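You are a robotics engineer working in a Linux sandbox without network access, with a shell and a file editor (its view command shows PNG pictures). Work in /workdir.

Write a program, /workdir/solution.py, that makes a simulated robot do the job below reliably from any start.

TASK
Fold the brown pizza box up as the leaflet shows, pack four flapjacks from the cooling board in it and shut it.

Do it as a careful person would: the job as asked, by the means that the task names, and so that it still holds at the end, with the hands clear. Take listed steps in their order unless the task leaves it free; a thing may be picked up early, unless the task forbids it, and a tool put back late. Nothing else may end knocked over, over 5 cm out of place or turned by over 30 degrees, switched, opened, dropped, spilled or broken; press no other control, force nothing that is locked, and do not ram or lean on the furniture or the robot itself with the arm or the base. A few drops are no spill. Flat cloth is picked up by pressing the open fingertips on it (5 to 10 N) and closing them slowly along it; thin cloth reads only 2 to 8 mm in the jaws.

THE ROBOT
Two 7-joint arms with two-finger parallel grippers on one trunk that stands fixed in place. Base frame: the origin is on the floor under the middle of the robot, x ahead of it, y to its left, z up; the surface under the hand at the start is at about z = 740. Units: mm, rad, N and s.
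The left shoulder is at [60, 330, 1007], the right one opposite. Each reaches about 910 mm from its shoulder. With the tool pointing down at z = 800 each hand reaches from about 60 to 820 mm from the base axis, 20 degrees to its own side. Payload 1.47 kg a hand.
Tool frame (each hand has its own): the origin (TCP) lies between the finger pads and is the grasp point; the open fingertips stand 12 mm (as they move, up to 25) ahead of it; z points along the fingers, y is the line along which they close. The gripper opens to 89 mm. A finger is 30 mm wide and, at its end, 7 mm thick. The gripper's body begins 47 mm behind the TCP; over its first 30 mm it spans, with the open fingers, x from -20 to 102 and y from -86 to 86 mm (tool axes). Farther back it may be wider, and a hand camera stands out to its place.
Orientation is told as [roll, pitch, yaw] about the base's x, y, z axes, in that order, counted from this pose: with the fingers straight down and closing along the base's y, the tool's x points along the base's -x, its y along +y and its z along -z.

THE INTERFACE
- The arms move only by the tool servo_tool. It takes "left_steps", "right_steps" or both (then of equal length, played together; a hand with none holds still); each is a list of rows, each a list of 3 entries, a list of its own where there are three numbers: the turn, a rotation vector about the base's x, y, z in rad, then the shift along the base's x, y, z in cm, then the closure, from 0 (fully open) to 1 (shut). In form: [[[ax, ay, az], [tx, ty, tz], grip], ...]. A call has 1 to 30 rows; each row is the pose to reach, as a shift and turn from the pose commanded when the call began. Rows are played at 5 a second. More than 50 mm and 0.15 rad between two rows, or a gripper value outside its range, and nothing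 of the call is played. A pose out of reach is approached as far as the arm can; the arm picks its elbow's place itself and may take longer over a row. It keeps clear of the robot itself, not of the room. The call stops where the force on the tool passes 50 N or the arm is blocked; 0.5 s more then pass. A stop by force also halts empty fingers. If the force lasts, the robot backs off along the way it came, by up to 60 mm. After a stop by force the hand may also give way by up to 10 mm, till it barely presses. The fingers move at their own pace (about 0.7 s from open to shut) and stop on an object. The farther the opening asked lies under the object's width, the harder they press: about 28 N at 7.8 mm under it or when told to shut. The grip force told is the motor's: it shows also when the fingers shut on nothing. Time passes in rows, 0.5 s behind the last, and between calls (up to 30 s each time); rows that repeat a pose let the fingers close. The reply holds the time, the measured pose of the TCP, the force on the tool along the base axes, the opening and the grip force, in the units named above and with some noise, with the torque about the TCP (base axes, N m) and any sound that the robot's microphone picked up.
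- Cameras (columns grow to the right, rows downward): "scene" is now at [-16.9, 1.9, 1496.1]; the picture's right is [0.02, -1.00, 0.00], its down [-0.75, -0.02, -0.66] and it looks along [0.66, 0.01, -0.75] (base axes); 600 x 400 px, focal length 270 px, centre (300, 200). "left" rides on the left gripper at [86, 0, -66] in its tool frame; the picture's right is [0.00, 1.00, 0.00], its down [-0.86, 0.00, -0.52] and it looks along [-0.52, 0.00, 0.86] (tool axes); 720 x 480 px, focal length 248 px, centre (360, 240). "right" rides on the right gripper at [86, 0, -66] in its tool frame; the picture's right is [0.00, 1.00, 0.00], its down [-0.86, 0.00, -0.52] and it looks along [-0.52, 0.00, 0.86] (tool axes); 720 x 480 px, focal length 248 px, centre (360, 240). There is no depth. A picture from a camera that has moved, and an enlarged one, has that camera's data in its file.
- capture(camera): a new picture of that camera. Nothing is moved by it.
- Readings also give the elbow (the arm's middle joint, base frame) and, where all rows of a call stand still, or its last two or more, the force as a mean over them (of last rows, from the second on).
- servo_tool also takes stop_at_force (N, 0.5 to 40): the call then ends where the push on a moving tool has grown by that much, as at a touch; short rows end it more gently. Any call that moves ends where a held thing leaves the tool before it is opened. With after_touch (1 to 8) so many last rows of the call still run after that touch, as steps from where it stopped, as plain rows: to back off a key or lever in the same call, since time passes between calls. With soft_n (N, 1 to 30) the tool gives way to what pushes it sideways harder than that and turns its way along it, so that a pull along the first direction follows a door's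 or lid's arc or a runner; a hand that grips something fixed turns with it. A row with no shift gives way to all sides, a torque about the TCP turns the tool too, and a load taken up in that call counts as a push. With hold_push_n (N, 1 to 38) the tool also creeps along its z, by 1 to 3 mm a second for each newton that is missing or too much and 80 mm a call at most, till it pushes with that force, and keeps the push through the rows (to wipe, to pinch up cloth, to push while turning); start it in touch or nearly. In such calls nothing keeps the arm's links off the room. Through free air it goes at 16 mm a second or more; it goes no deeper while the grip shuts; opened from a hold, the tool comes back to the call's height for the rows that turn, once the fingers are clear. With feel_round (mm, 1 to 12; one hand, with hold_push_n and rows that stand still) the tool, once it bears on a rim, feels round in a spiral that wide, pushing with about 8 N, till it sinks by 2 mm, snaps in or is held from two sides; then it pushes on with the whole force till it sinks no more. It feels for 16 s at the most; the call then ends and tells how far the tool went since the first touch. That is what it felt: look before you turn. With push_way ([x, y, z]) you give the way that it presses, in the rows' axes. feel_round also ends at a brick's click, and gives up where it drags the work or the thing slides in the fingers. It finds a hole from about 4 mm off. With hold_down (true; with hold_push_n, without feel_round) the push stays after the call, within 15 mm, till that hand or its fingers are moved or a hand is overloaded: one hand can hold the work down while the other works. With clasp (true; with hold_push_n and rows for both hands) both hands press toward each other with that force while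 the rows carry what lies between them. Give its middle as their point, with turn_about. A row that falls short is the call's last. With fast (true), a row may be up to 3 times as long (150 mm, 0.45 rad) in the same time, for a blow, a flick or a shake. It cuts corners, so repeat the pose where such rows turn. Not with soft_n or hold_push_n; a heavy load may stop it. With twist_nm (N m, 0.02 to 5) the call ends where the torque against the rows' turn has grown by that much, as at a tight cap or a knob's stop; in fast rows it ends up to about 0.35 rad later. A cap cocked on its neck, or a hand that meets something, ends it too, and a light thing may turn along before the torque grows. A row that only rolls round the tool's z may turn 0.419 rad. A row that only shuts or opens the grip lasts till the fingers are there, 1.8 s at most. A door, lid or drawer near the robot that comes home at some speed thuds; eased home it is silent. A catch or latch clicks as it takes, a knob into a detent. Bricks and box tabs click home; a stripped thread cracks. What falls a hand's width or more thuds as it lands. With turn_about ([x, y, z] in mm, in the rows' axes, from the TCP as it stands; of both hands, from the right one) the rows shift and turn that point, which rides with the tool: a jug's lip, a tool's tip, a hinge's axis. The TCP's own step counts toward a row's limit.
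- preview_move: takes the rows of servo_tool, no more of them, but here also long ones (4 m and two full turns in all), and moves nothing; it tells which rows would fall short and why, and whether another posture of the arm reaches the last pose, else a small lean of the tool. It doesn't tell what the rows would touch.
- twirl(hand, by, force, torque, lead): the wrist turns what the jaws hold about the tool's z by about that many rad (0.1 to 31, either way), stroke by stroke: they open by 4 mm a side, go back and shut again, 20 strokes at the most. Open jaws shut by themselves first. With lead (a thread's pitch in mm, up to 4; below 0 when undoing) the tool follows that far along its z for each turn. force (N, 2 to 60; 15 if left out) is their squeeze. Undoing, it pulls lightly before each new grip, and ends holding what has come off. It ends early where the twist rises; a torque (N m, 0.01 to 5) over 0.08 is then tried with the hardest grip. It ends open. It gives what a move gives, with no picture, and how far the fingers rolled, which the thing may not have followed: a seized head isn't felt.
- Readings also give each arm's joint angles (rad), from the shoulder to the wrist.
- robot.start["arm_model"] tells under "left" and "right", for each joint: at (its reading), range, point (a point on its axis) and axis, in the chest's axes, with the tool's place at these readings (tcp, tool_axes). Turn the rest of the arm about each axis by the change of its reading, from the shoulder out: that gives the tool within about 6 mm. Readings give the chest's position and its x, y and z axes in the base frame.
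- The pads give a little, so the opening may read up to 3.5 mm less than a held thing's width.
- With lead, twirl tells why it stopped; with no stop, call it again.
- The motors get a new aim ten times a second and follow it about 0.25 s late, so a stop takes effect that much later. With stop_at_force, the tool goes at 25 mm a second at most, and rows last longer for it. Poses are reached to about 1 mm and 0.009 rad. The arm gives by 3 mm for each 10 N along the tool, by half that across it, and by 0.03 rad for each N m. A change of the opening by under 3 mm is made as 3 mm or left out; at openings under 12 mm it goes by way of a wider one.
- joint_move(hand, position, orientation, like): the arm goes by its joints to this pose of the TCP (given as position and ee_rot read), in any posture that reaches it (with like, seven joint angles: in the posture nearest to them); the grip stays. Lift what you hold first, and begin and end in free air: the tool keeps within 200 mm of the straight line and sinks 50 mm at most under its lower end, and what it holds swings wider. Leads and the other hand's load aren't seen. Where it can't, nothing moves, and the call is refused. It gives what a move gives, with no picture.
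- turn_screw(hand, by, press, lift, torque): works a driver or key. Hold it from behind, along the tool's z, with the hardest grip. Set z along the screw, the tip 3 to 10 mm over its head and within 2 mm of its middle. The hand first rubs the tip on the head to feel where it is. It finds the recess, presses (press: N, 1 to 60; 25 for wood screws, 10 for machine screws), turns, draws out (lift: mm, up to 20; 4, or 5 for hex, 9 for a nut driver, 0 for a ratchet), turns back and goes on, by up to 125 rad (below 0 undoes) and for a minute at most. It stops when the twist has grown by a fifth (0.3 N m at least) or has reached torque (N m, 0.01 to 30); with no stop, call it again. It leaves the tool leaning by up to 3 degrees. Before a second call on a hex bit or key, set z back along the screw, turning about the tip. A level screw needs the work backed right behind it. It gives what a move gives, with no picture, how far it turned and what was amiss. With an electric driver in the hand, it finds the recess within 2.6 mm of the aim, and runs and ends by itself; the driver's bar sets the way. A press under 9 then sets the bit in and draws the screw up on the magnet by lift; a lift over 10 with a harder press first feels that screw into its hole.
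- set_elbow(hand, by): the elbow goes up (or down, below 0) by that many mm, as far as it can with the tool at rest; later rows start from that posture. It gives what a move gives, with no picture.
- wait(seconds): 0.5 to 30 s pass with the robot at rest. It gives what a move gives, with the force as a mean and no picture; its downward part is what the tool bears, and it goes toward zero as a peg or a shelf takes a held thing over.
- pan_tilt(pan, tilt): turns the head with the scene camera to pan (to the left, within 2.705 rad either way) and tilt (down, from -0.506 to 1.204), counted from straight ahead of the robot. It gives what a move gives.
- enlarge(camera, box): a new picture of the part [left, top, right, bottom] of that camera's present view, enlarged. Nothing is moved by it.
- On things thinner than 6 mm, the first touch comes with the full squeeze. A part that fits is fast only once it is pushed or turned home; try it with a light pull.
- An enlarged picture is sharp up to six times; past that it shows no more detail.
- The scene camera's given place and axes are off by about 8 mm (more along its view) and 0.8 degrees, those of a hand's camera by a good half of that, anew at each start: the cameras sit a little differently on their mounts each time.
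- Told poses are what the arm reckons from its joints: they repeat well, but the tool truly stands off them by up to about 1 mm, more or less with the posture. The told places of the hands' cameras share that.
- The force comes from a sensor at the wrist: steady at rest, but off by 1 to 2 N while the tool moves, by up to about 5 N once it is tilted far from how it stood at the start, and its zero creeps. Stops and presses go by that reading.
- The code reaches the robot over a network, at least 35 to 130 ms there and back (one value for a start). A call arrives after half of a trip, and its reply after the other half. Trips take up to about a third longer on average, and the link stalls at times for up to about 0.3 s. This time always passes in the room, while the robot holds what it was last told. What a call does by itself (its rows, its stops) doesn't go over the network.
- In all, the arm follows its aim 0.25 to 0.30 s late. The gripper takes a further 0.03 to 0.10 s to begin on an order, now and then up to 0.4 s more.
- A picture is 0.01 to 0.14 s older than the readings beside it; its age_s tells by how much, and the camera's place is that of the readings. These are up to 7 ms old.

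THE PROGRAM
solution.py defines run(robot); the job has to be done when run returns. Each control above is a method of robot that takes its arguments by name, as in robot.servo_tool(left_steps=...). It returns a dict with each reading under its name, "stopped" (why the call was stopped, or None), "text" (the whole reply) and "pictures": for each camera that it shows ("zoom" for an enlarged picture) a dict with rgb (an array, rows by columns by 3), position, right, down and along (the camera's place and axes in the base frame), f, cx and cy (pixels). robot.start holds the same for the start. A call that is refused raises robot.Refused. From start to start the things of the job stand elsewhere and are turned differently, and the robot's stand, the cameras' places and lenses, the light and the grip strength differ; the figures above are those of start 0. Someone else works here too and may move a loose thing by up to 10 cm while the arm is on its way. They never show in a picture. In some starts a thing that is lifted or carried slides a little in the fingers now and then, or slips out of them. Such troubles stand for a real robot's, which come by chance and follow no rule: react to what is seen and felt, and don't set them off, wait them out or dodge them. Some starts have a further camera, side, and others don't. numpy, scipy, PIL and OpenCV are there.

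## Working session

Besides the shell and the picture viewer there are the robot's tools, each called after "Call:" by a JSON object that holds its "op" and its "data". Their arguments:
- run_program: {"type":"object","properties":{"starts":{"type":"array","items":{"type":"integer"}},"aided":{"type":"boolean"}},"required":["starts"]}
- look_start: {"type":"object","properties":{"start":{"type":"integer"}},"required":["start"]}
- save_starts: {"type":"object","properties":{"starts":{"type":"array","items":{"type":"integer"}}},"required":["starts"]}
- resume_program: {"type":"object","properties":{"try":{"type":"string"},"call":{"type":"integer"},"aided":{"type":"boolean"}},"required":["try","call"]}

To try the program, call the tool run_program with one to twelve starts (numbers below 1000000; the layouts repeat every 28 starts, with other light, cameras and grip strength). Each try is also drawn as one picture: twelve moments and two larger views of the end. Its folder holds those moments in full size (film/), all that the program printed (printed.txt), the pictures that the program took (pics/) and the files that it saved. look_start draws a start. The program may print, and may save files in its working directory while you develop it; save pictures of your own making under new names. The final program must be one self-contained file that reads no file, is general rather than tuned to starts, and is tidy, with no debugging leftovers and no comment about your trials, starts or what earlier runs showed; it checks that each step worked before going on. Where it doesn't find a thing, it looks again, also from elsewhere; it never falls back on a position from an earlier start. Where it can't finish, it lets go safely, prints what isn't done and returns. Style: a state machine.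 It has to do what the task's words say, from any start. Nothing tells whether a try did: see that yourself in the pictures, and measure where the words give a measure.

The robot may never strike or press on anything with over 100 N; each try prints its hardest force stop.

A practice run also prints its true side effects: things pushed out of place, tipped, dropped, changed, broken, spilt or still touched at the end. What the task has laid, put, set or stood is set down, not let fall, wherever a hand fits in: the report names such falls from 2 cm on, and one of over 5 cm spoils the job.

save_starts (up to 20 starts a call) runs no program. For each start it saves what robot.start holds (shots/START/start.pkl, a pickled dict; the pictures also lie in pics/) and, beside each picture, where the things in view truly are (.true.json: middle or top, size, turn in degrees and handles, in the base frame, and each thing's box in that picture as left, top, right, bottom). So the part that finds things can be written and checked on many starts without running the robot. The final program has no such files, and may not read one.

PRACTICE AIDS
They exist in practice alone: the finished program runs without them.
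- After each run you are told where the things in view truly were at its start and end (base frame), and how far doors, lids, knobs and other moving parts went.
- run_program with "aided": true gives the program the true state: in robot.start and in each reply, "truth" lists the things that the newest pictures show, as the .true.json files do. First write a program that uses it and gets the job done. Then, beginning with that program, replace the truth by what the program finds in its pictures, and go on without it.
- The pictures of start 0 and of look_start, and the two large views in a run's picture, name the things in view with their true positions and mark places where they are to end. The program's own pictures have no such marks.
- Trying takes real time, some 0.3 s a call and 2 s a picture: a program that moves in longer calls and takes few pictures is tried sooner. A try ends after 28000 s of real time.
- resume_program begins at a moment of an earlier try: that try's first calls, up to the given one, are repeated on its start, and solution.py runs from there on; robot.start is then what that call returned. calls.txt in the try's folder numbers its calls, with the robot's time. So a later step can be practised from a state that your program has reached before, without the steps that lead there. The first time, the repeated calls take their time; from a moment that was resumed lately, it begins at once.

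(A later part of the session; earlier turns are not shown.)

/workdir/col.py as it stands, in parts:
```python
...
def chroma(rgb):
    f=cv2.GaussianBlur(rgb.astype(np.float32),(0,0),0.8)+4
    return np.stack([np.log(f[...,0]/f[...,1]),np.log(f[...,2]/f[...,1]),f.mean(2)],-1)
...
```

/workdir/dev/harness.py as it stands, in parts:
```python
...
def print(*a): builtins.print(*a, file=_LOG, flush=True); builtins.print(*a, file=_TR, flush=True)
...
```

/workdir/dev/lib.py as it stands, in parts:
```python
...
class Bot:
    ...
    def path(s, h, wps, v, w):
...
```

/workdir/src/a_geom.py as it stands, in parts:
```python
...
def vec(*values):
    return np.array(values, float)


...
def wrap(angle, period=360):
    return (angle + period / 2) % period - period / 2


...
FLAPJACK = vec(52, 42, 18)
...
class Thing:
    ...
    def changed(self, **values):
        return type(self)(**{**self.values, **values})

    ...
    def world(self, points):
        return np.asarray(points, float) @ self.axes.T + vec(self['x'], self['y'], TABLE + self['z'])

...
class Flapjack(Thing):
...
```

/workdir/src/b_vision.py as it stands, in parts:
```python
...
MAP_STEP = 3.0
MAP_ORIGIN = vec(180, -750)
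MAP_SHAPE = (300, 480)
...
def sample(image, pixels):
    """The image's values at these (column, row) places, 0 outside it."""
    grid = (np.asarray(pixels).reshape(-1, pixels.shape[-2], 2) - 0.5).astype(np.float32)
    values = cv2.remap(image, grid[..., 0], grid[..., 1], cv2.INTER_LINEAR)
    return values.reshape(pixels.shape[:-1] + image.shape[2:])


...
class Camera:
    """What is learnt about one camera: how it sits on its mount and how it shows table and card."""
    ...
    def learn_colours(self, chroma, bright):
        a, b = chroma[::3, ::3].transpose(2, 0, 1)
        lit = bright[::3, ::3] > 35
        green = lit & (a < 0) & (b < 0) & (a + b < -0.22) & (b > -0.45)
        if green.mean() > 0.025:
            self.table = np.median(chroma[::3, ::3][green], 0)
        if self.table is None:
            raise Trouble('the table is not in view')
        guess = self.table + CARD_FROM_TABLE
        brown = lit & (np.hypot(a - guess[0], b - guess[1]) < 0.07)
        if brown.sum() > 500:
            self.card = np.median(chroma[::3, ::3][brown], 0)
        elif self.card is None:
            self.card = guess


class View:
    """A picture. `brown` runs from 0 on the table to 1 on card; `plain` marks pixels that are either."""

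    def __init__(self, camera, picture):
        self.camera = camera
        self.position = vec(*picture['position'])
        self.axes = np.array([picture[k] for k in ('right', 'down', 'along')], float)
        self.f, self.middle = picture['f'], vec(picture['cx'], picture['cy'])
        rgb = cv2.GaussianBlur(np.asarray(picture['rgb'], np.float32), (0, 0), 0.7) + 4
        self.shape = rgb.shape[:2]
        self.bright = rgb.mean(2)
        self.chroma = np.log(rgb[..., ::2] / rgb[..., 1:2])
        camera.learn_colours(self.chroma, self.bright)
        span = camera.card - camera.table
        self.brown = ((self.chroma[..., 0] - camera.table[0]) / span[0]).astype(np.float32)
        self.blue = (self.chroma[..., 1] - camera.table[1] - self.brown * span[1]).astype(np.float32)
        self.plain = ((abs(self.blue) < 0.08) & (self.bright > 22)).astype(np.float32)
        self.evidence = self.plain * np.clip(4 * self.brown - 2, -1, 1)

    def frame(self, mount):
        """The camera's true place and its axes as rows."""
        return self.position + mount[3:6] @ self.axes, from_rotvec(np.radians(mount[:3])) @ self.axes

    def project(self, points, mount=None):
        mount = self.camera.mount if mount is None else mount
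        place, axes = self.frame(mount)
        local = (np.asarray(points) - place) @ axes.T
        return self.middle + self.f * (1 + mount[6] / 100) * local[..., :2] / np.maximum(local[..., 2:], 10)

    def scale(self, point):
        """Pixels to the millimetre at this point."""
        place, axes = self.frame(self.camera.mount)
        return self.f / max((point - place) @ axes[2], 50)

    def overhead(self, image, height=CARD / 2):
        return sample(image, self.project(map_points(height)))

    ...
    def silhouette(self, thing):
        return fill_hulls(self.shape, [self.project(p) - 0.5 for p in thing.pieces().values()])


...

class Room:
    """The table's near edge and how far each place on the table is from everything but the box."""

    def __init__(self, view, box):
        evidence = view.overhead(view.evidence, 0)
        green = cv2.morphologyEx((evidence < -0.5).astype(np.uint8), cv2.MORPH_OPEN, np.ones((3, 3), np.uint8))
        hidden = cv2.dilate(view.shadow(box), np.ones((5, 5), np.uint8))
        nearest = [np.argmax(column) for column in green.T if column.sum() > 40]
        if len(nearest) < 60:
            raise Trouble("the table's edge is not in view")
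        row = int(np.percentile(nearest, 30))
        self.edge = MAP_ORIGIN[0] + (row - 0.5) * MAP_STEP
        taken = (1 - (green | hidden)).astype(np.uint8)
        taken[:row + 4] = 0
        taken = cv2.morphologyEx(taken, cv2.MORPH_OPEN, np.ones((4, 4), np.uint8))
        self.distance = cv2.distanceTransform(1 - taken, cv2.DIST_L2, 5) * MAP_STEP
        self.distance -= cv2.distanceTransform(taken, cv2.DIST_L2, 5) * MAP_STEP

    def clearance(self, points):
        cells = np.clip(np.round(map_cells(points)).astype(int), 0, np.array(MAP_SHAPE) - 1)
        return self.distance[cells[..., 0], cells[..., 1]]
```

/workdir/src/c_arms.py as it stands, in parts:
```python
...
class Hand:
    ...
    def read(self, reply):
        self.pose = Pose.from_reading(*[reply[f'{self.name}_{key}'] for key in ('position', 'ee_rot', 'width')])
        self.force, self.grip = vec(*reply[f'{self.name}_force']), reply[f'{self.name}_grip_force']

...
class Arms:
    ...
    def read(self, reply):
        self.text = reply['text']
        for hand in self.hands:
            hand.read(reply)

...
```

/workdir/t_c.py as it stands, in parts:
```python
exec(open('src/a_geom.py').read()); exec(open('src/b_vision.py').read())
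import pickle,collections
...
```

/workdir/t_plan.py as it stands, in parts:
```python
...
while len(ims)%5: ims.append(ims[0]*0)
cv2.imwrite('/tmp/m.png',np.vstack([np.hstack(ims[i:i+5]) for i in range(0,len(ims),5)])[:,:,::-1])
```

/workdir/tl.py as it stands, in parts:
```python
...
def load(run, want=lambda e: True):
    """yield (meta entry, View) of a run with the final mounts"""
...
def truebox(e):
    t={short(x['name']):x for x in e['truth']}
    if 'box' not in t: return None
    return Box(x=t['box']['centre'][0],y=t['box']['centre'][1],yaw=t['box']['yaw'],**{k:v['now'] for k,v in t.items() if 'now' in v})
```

```bash
cd /workdir; cp -r src src_bak1; python3 - <<'P'
import re
p='src/b_vision.py'; s=open(p).read()
s=s.replace('''        self.evidence = self.plain * np.clip(4 * self.brown - 2, -1, 1)
''','''        self.evidence = self.plain * np.clip(4 * self.brown - 2, -1, 1)
        yellow = camera.card.sum() - self.chroma.sum(2)
        self.oats = np.where(self.brown > 0.6, np.clip((yellow - 0.04) / 0.03, -1, 1), -1).astype(np.float32)
        self.oats[self.bright < 22] = 0
''')
s=s.replace('''"""A picture. `brown` runs from 0 on the table to 1 on card; `plain` marks pixels that are either."""''',
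'''"""A picture. `brown` runs from 0 on the table to 1 on card; `plain` marks pixels that are either.

    `evidence` speaks for card (1) or table (-1), `oats` for or against flapjack.
    """''')
s=s.replace('''class Room:''','''def fit_flapjack(view, evidence, jack):
    """Shift and turn the flapjack until its silhouette holds as much of the evidence as it can."""
    def worth(trial):
        away = math.hypot(trial['x'] - jack['x'], trial['y'] - jack['y'])
        return evidence[view.silhouette(trial) > 0].sum() - away * view.scale(jack.world((0, 0, 0))) ** 2

    def climb(trial):
        best = worth(trial)
        for step in 4, 4, 2, 2, 1, 1, 0.5:
            for name, change in itertools.product(('x', 'y', 'yaw'), (step, -step)):
                while (score := worth(moved := trial.changed(**{name: trial[name] + change}))) > best:
                    best, trial = score, moved
        return best, trial

    return max((climb(jack.changed(yaw=jack['yaw'] + turn)) for turn in (0, 45, 90, 135)), key=lambda c: c[0])[1]


def find_flapjacks(view, height):
    """The flapjacks in the view, taken to lie at this height: yellow patches of their size with a bright top."""
    evidence, found = view.oats.copy(), []
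    for _ in range(12):
        patches = cv2.blur(view.overhead(evidence, height + FLAPJACK[2]), (11, 11))
        if patches.max() < 0.55:
            break
        x, y = MAP_ORIGIN + MAP_STEP * vec(*np.unravel_index(patches.argmax(), MAP_SHAPE))
        jack = fit_flapjack(view, evidence, Flapjack(x=x, y=y, z=height))
        inside = view.silhouette(jack)
        top = view.project(jack.world([(u, v, FLAPJACK[2]) for u in range(-18, 19, 2) for v in range(-14, 15, 2)]))
        jack.dbg = evidence[inside > 0].mean(), sample(view.bright, top).mean() / view.camera.table_bright, np.median(abs(np.diff(np.log(1+sample(view.bright, top)))))
        found.append(jack)
        evidence[cv2.dilate(inside, np.ones((3, 3), np.uint8)) > 0] = -1
    return found


class Room:''')
s=s.replace('''            self.table = np.median(chroma[::3, ::3][green], 0)
''','''            self.table = np.median(chroma[::3, ::3][green], 0)
            self.table_bright = np.median(bright[::3, ::3][green])
''')
open(p,'w').write(s)
P
cat > t1.py <<'P'
exec(open('tl.py').read())
from multiprocessing import Pool
def one(run):
    out=[]
    for e,v in load(run,lambda e:e['cam']=='left' or e['kind']=='zoom'):
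        T=[t for t in e['truth'] if t['name']=='flapjack']; t0=time.time()
        for j in find_flapjacks(v,10):
            t=min(T,key=lambda t:math.hypot(t['centre'][0]-j['x'],t['centre'][1]-j['y'])) if T else dict(centre=[0,0],yaw=0)
            out.append((run,os.path.basename(v.file),j['x'],j['y'],j['x']-t['centre'][0],j['y']-t['centre'][1],wrap(j['yaw']-t['yaw'],180),v.scale(j.world((0,0,0))),*j.dbg))
    return out
runs=[os.path.basename(d) for d in glob.glob('runs/060_start*') if os.path.exists(d+'/meta.json')]
R=sum(Pool(6).map(one,runs),[])
pickle.dump(R,open('/tmp/R.pkl','wb'))
A=np.array([r[2:] for r in R]); good=np.hypot(A[:,2],A[:,3])<20
np.set_printoptions(precision=2)
print(good.sum(),(~good).sum())
for nm,m in (('good near',good&(A[:,5]>0.9)),('good far',good&(A[:,5]<=0.9)),('bad',~good)):
    print(nm,m.sum()); print(np.percentile(np.c_[abs(A[m,2:5]),A[m,5:]],[0,10,50,90,100],axis=0))
P
nproc; time python3 t1.py
```

```text
2
41 55
good near 13
[[0.   0.   0.   0.9  0.73 0.33 0.  ]
 [0.7  0.5  0.   0.91 0.78 0.7  0.  ]
 [3.   1.   1.   1.06 0.89 1.48 0.04]
 [3.9  3.6  1.4  1.53 0.9  1.53 0.05]
 [6.   4.   9.   1.54 0.93 1.54 0.06]]
good far 28
[[ 0.    0.    0.    0.51 -0.31  0.11  0.  ]
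 [ 0.    0.85  0.5   0.57  0.45  1.27  0.02]
 [ 3.5   2.25  2.    0.68  0.69  1.55  0.03]
 [ 9.    6.2  78.7   0.83  0.85  1.64  0.04]
 [10.   15.   90.    0.86  0.91  1.74  0.05]]
bad 55
[[  7.5    5.5    0.5    0.32    nan   0.     0.  ]
 [ 26.5   29.4    8.2    0.33    nan   0.     0.  ]
 [308.   489.    43.5    0.57    nan   0.76   0.01]
 [432.7  800.    80.     0.75    nan   0.93   0.05]
 [469.   842.    89.     1.18    nan   1.06   0.06]]<string>:253: RuntimeWarning: Mean of empty slice.
numpy/_core/_methods.py:144: RuntimeWarning: invalid value encountered in divide
  ret = ret.dtype.type(ret / rcount)

real	0m3.981s
user	0m6.480s
sys	0m0.341s
```

```bash
cd /workdir; python3 - <<'P'
import pickle,numpy as np
R=pickle.load(open('/tmp/R.pkl','rb'))
for r in R:
    if r[-3]==r[-3] and r[-3]>0.3: print(r[0][9:],r[1],'%.0f %.0f | %.1f %.1f %.0f | sc %.2f ev %.2f br %.2f tx %.3f'%r[2:])
P
```

```text
1 007_zoom.png 746 -13 | -10.0 2.0 6 | sc 0.82 ev 0.55 br 1.57 tx 0.036
1 018_left.png 978 -479 | 222.5 -464.0 -11 | sc 0.48 ev 0.83 br 0.78 tx 0.002
1 018_left.png 996 -276 | 240.0 -261.0 -47 | sc 0.66 ev 0.71 br 0.81 tx 0.003
1 024_left.png 752 74 | 5.0 9.0 -2 | sc 0.67 ev 0.91 br 1.45 tx 0.021
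1 024_left.png 756 -12 | 0.0 3.0 -86 | sc 0.72 ev 0.43 br 0.56 tx 0.044
1 024_left.png 792 158 | 7.5 22.0 8 | sc 0.62 ev 0.93 br 0.00 tx 0.000
1 024_left.png 1026 -244 | 270.0 -229.5 74 | sc 0.76 ev 0.73 br 0.75 tx 0.003
26 007_zoom.png 543 124 | -28.0 5.5 -0 | sc 0.91 ev 0.92 br 0.81 tx 0.013
26 023_left.png 571 113 | 0.0 -5.0 7 | sc 0.64 ev 0.71 br 1.64 tx 0.022
26 023_left.png 495 164 | -7.0 4.0 -90 | sc 0.61 ev 0.60 br 1.41 tx 0.023
7 007_zoom.png 601 10 | -5.0 -2.0 1 | sc 0.85 ev 0.78 br 1.71 tx 0.042
7 024_left.png 606 11 | 0.5 -1.0 0 | sc 0.72 ev 0.87 br 1.57 tx 0.038
7 024_left.png 621 96 | 1.0 4.5 4 | sc 0.66 ev 0.51 br 0.11 tx 0.000
24 022_left.png 606 260 | -9.0 -2.5 -8 | sc 0.58 ev 0.66 br 1.51 tx 0.026
24 026_left.png 826 353 | -4.0 4.0 0 | sc 1.00 ev 0.90 br 1.48 tx 0.043
24 026_left.png 760 306 | -3.0 1.5 -0 | sc 0.91 ev 0.77 br 1.53 tx 0.044
24 026_left.png 613 261 | -2.0 -1.0 2 | sc 0.83 ev 0.76 br 1.58 tx 0.041
24 026_left.png 679 307 | -3.0 1.0 0 | sc 0.91 ev 0.73 br 1.54 tx 0.044
24 028_left.png 612 261 | -3.0 -1.0 -0 | sc 1.34 ev 0.82 br 1.52 tx 0.050
24 028_left.png 757 307 | -6.0 2.0 1 | sc 1.54 ev 0.90 br 0.70 tx 0.008
24 028_left.png 678 308 | -3.5 1.5 0 | sc 1.54 ev 0.89 br 0.72 tx 0.001
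24 028_left.png 1130 -117 | 299.5 -466.0 -15 | sc 0.65 ev 0.54 br 0.00 tx 0.000
17 007_zoom.png 828 223 | -15.5 -17.0 86 | sc 0.91 ev 0.83 br 0.40 tx 0.000
17 021_left.png 612 270 | 0.0 4.0 9 | sc 0.96 ev 0.93 br 0.33 tx 0.000
17 023_left.png 612 271 | 0.0 5.0 1 | sc 0.61 ev 0.90 br 1.54 tx 0.026
17 023_left.png 694 276 | 2.0 3.5 -0 | sc 0.60 ev 0.82 br 1.52 tx 0.027
17 023_left.png 765 235 | 2.0 2.0 0 | sc 0.63 ev 0.78 br 1.61 tx 0.028
8 007_zoom.png 639 183 | 5.0 -2.0 -2 | sc 0.83 ev 0.75 br 1.61 tx 0.048
8 007_zoom.png 712 148 | 5.0 -3.0 -4 | sc 0.79 ev 0.67 br 1.66 tx 0.042
8 018_left.png 840 -300 | 133.0 -451.0 -53 | sc 0.57 ev 0.68 br 0.83 tx 0.005
8 018_left.png 854 -89 | 147.0 -240.0 4 | sc 0.76 ev 0.57 br 0.80 tx 0.006
8 021_left.png 622 155 | -11.5 -30.0 -8 | sc 1.18 ev 0.40 br 0.51 tx 0.020
8 023_left.png 528 290 | 7.5 1.0 4 | sc 0.57 ev 0.84 br 1.42 tx 0.033
8 023_left.png 640 184 | 6.0 -1.5 -76 | sc 0.65 ev 0.78 br 1.47 tx 0.029
8 023_left.png 600 255 | 6.5 0.0 -1 | sc 0.59 ev 0.83 br 1.46 tx 0.027
8 027_left.png 344 -649 | -363.0 -800.0 -19 | sc 0.32 ev 0.81 br 0.80 tx 0.002
8 027_left.png 419 -651 | -288.0 -802.0 -14 | sc 0.32 ev 0.83 br 0.80 tx 0.003
8 027_left.png 266 -657 | -368.0 -842.0 81 | sc 0.32 ev 0.66 br 0.81 tx 0.004
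8 027_left.png 523 290 | 2.0 0.5 -2 | sc 0.86 ev 0.84 br 1.47 tx 0.047
8 027_left.png 1038 195 | 331.0 44.0 44 | sc 0.73 ev 0.69 br 0.09 tx 0.000
8 027_left.png 492 -649 | -214.5 -800.0 -78 | sc 0.32 ev 0.55 br 0.80 tx 0.003
8 027_left.png 595 254 | 1.0 -1.0 1 | sc 0.81 ev 0.56 br 1.56 tx 0.038
8 027_left.png 612 -649 | -95.5 -800.0 -67 | sc 0.32 ev 0.33 br 0.80 tx 0.002
8 027_left.png 708 147 | 1.0 -4.0 0 | sc 0.68 ev 0.54 br 1.63 tx 0.030
8 027_left.png 634 183 | 0.0 -2.0 -2 | sc 0.72 ev 0.46 br 1.62 tx 0.035
8 029_left.png 289 -392 | -345.0 -577.5 -27 | sc 0.47 ev 0.48 br 0.86 tx 0.008
8 029_left.png 409 -393 | -225.0 -578.0 -17 | sc 0.47 ev 0.49 br 0.94 tx 0.003
8 029_left.png 481 -392 | -226.0 -543.0 -10 | sc 0.47 ev 0.42 br 0.93 tx 0.006
8 029_left.png 553 -390 | -154.0 -541.0 -8 | sc 0.47 ev 0.38 br 0.90 tx 0.007
8 029_left.png 660 -388 | -47.0 -539.0 -78 | sc 0.47 ev 0.39 br 0.93 tx 0.006
8 029_left.png 732 -392 | 25.5 -543.0 -86 | sc 0.47 ev 0.34 br 0.94 tx 0.007
8 029_left.png 861 -380 | 154.0 -531.0 -52 | sc 0.47 ev 0.69 br 0.87 tx 0.003
8 029_left.png 523 291 | 2.0 2.0 -1 | sc 1.41 ev 0.90 br 1.40 tx 0.053
8 029_left.png 224 -370 | -410.5 -555.0 -58 | sc 0.48 ev 0.34 br 0.80 tx 0.012
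12 006_zoom.png 580 148 | 4.0 -2.5 2 | sc 0.70 ev 0.65 br 1.74 tx 0.033
12 022_left.png 582 155 | 6.0 4.0 70 | sc 0.62 ev 0.67 br 1.53 tx 0.026
12 022_left.png 565 247 | 11.0 18.0 56 | sc 0.55 ev 0.69 br 1.06 tx 0.033
12 026_left.png 1045 180 | 469.0 29.0 -87 | sc 0.74 ev 0.65 br 0.11 tx 0.000
12 026_left.png 584 304 | 2.5 -0.5 0 | sc 0.90 ev 0.80 br 1.53 tx 0.044
12 026_left.png 577 150 | 1.0 -1.0 -1 | sc 0.70 ev 0.71 br 1.56 tx 0.039
12 026_left.png 557 228 | 3.0 -0.5 -0 | sc 0.79 ev 0.67 br 1.56 tx 0.045
12 026_left.png 563 384 | 3.0 0.5 -1 | sc 1.06 ev 0.89 br 0.81 tx 0.018
12 028_left.png 556 229 | 1.5 0.0 -1 | sc 1.22 ev 0.83 br 1.52 tx 0.062
12 028_left.png 576 152 | -0.5 1.0 -2 | sc 1.02 ev 0.80 br 1.53 tx 0.051
12 028_left.png 1034 -13 | 458.0 -164.0 89 | sc 0.76 ev 0.41 br 0.06 tx 0.000
12 028_left.png 583 306 | 2.0 1.0 -1 | sc 1.52 ev 0.90 br 1.00 tx 0.043
```

```bash
cd /workdir; python3 - <<'P'
p='src/b_vision.py'; s=open(p).read()
a=s.index("        inside = view.silhouette(jack)\n"); b=s.index("    return found\n\n\nclass Room")
s=s[:a]+'''        inside = view.silhouette(jack)
        top = sample(view.bright, view.project(jack.world(
            [[(u, v, FLAPJACK[2]) for u in range(-20, 21, 4)] for v in range(-15, 16, 3)])))
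        jack.dbg = evidence[inside > 0].sum()/max(1,inside.sum()), top.min(), np.median(abs(np.diff(top)))
        if top.min() > 22 and evidence[inside > 0].mean() > 0.4:
            found.append(jack)
        evidence[cv2.dilate(inside, np.ones((3, 3), np.uint8)) > 0] = -1
'''+s[b:]
s=s.replace('''            self.table_bright = np.median(bright[::3, ::3][green])
''','')
s=s.replace("yellow patches of their size with a bright top","yellow patches of their size with a speckled top")
open(p,'w').write(s)
P
cat >> t1.py <<'P'
print('good tx',np.sort(A[good,-1])); print('bad tx',np.sort(A[~good,-1]))
def two(s):
    d=pickle.load(open(f'shots/{s}/start.pkl','rb')); tr=json.load(open(f'shots/{s}/pics/000_left.true.json'))['things']
    T=[t for t in tr if t['name']=='flapjack']
    try: v=View(Camera(1,1),d['pictures']['left'])
    except Trouble: return []
    return [(bool(T) and min(math.hypot(t['centre'][0]-j['x'],t['centre'][1]-j['y']) for t in T)<25, j.dbg[2]) for j in find_flapjacks(v,10)]
B=np.array(sum(Pool(2).map(two,range(28)),[])); print(np.sort(B[B[:,0]==1,1])); print(np.sort(B[B[:,0]==0,1]))
P
python3 t1.py 2>&1 | tail -12
```

```text
 [137.2  232.65  10.3    0.32   0.48  80.52   0.38]
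 [225.5  537.    37.     0.47   0.68  87.24   0.49]
 [357.6  801.4   77.15   0.73   0.82  97.32   0.95]
 [368.   842.    81.     0.76   0.83 102.99   8.13]]
good tx [ 3.85  4.87  4.93  5.84  5.91  6.52  6.56  6.63  7.07  7.72  8.4   8.78  9.53  9.53  9.65  9.86 10.03 10.41 10.5  10.66 10.72 10.77 10.81 11.29 11.3  11.43 12.12 13.4  13.47 17.2 ]
bad tx [0.27 0.38 0.39 0.4  0.43 0.44 0.46 0.52 0.65 0.7  0.83 0.93 0.96 8.13]
[ 2.09  2.52  3.26  3.51  4.38  4.73  4.99  5.33  5.38  5.45  5.55  5.58  5.6   5.66  5.69  5.76  5.88  6.19  6.22  6.23  6.23  6.28  6.3   6.45  6.48  6.49  6.49  6.52  6.61  6.91  6.95  6.98  7.03
  7.06  7.07  7.1   7.11  7.15  7.16  7.28  7.33  7.4   7.47  7.53  7.56  7.64  7.83  7.84  7.87  7.87  7.9   7.94  7.98  8.13  8.13  8.18  8.2   8.22  8.31  8.33  8.42  8.51  8.73  8.77  8.8   8.94
  9.    9.04  9.07  9.11  9.17  9.25  9.36  9.44  9.53  9.55  9.59 10.33 10.46 10.49 10.55 10.75 11.08 13.02 16.93]
[ 0.22  0.26  0.26  0.3   0.42  0.43  0.46  0.49  0.51  0.54  0.54  0.56  0.59  0.66  0.82  0.84  0.88  0.89  0.91  0.99  1.03  1.11  1.13  1.13  1.22  1.24  1.31  1.31  1.32  1.34  1.4   1.43  1.47
  1.53  1.54  1.55  1.59  1.6   1.61  1.61  1.68  1.79  1.79  1.82  1.85  1.87  1.88  1.95  1.97  1.97  1.99  2.    2.    2.01  2.02  2.04  2.04  2.11  2.11  2.15  2.15  2.21  2.31  2.34  2.36  2.43
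  2.44  2.5   2.52  2.55  2.56  2.59  2.59  2.7   2.72  2.74  2.78  2.93  2.93  3.    3.14  3.29  3.39  3.44  3.62  3.65  3.85  4.56  4.66  4.88  6.37  9.06 12.28 22.56]
```

```bash
cd /workdir; cat > t2.py <<'P'
exec(open('tl.py').read())
from multiprocessing import Pool
def two(s):
    d=pickle.load(open(f'shots/{s}/start.pkl','rb')); tr=json.load(open(f'shots/{s}/pics/000_left.true.json'))['things']
    T=[t for t in tr if t['name']=='flapjack']
    try: v=View(Camera(1,1),d['pictures']['left'])
    except Trouble: return []
    out=[]
    rgb=cv2.copyMakeBorder(np.asarray(d['pictures']['left']['rgb']),60,60,60,60,cv2.BORDER_CONSTANT)
    for j in find_flapjacks(v,10):
        good=bool(T) and min(math.hypot(t['centre'][0]-j['x'],t['centre'][1]-j['y']) for t in T)<25
        if (not good and j.dbg[2]>2.7) or (good and j.dbg[2]<4):
            u,w=v.project(j.world((0,0,9))).astype(int)
            im=cv2.resize(rgb[w+10:w+110,u+10:u+110],(150,150)); cv2.putText(im,'%d %s %.1f'%(s,'GB'[not good],j.dbg[2]),(2,14),0,0.5,(255,0,0),2); out.append(im)
    return out
I=sum(Pool(2).map(two,range(28)),[]); I+=[I[0]*0]*(-len(I)%8)
Image.fromarray(np.vstack([np.hstack(I[k:k+8]) for k in range(0,len(I),8)])).save('/tmp/m.png')
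P
python3 t2.py
```

```text
(no output)
```

View /tmp/m.png

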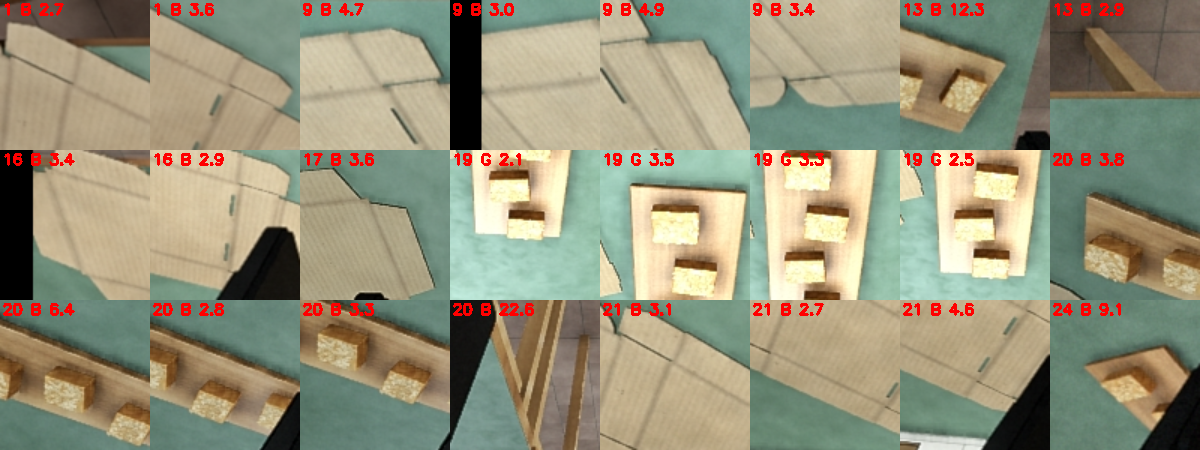

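```bash
cd /workdir; cat > t2.py <<'P'
exec(open('tl.py').read())
for run in ['061_start2','061_start19','061_start8','060_start12','060_start1','060_start17']:
    rows={}
    for e,v in load(run):
        b=truebox(e)
        if b is None: continue
        m=cv2.erode(v.silhouette(b),np.ones((5,5),np.uint8)).astype(bool)&(v.bright>35)
        if m.sum()<500: continue
        card=np.median(v.chroma[m],0)
        rows.setdefault(e['cam'],[]).append([*(100*v.camera.table),*(100*card),*(100*(card-v.camera.table)),100*(card-v.camera.card).sum(),np.median(v.bright[m]),100*(v.rgb[m].max(1)>=253).mean()])
    for k,r in rows.items():
        r=np.array(r); print(run,k,len(r),'min',r.min(0).round().astype(int),'max',r.max(0).round().astype(int))
P
python3 t2.py
```

```text
061_start2 scene 3 min [-31  -8   5 -18  35 -10  -4 125   0] max [-30  -8   6 -17  37  -8   0 146   0]
061_start2 right 14 min [-30  -7   5 -16  34 -11  -1 135   0] max [-28  -5   6 -14  35  -7   0 158   0]
061_start2 left 12 min [-26 -10   9 -19  33 -11   0 114   0] max [-24  -7  10 -16  35  -6   0 172   0]
061_start19 scene 3 min [-23 -16  11 -24  33 -10  -7 130   0] max [-22 -13  11 -23  34  -8   0 155   0]
061_start19 right 16 min [-27 -17   7 -25  33 -10  -1 134   0] max [-24 -14   9 -22  34  -6   0 168   0]
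061_start19 left 14 min [-27 -14   6 -23  31 -11  -2 174   0] max [-24 -11   8 -19  33  -5   0 224  17]
061_start8 scene 3 min [-20 -28  15 -34  34  -8  -5 137   0] max [-19 -25  15 -34  35  -7   0 141   0]
061_start8 right 5 min [-27 -22   7 -29  33  -8   0 137   0] max [-26 -20   8 -28  35  -6   0 160   0]
061_start8 left 5 min [-25 -24  10 -30  32  -9   0 145   0] max [-22 -21  10 -29  35  -5   0 153   0]
060_start12 scene 2 min [-27 -16   8 -24  36  -9  -2 135   0] max [-27 -15   9 -24  36  -8   0 145   0]
060_start12 right 3 min [-27 -18   9 -25  35  -8   0 132   0] max [-26 -17  10 -24  36  -7   0 149   0]
060_start12 left 5 min [-26 -19   9 -26  33  -8   0 144   0] max [-23 -18  11 -24  36  -5   0 159   0]
060_start1 scene 2 min [-17 -18  16 -26  32  -9  -8 150   0] max [-16 -18  16 -26  33  -7   0 154   0]
060_start1 right 3 min [-11 -21  21 -27  31  -8  -1 140   0] max [ -9 -19  22 -26  32  -6   0 156   0]
060_start1 left 3 min [-23 -15  11 -21  33  -8   0 158   0] max [-21 -13  11 -20  34  -6   0 166   0]
060_start17 scene 2 min [-21 -18  12 -24  33  -8  -6 160   0] max [-20 -16  13 -24  33  -7   0 162   0]
060_start17 right 3 min [-28 -14   6 -20  33  -7   0 156   0] max [-27 -13   7 -20  34  -6   0 158   0]
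060_start17 left 3 min [-27 -16   7 -22  33  -7   0 129   0] max [-26 -15   7 -22  34  -5   0 153   0]
```

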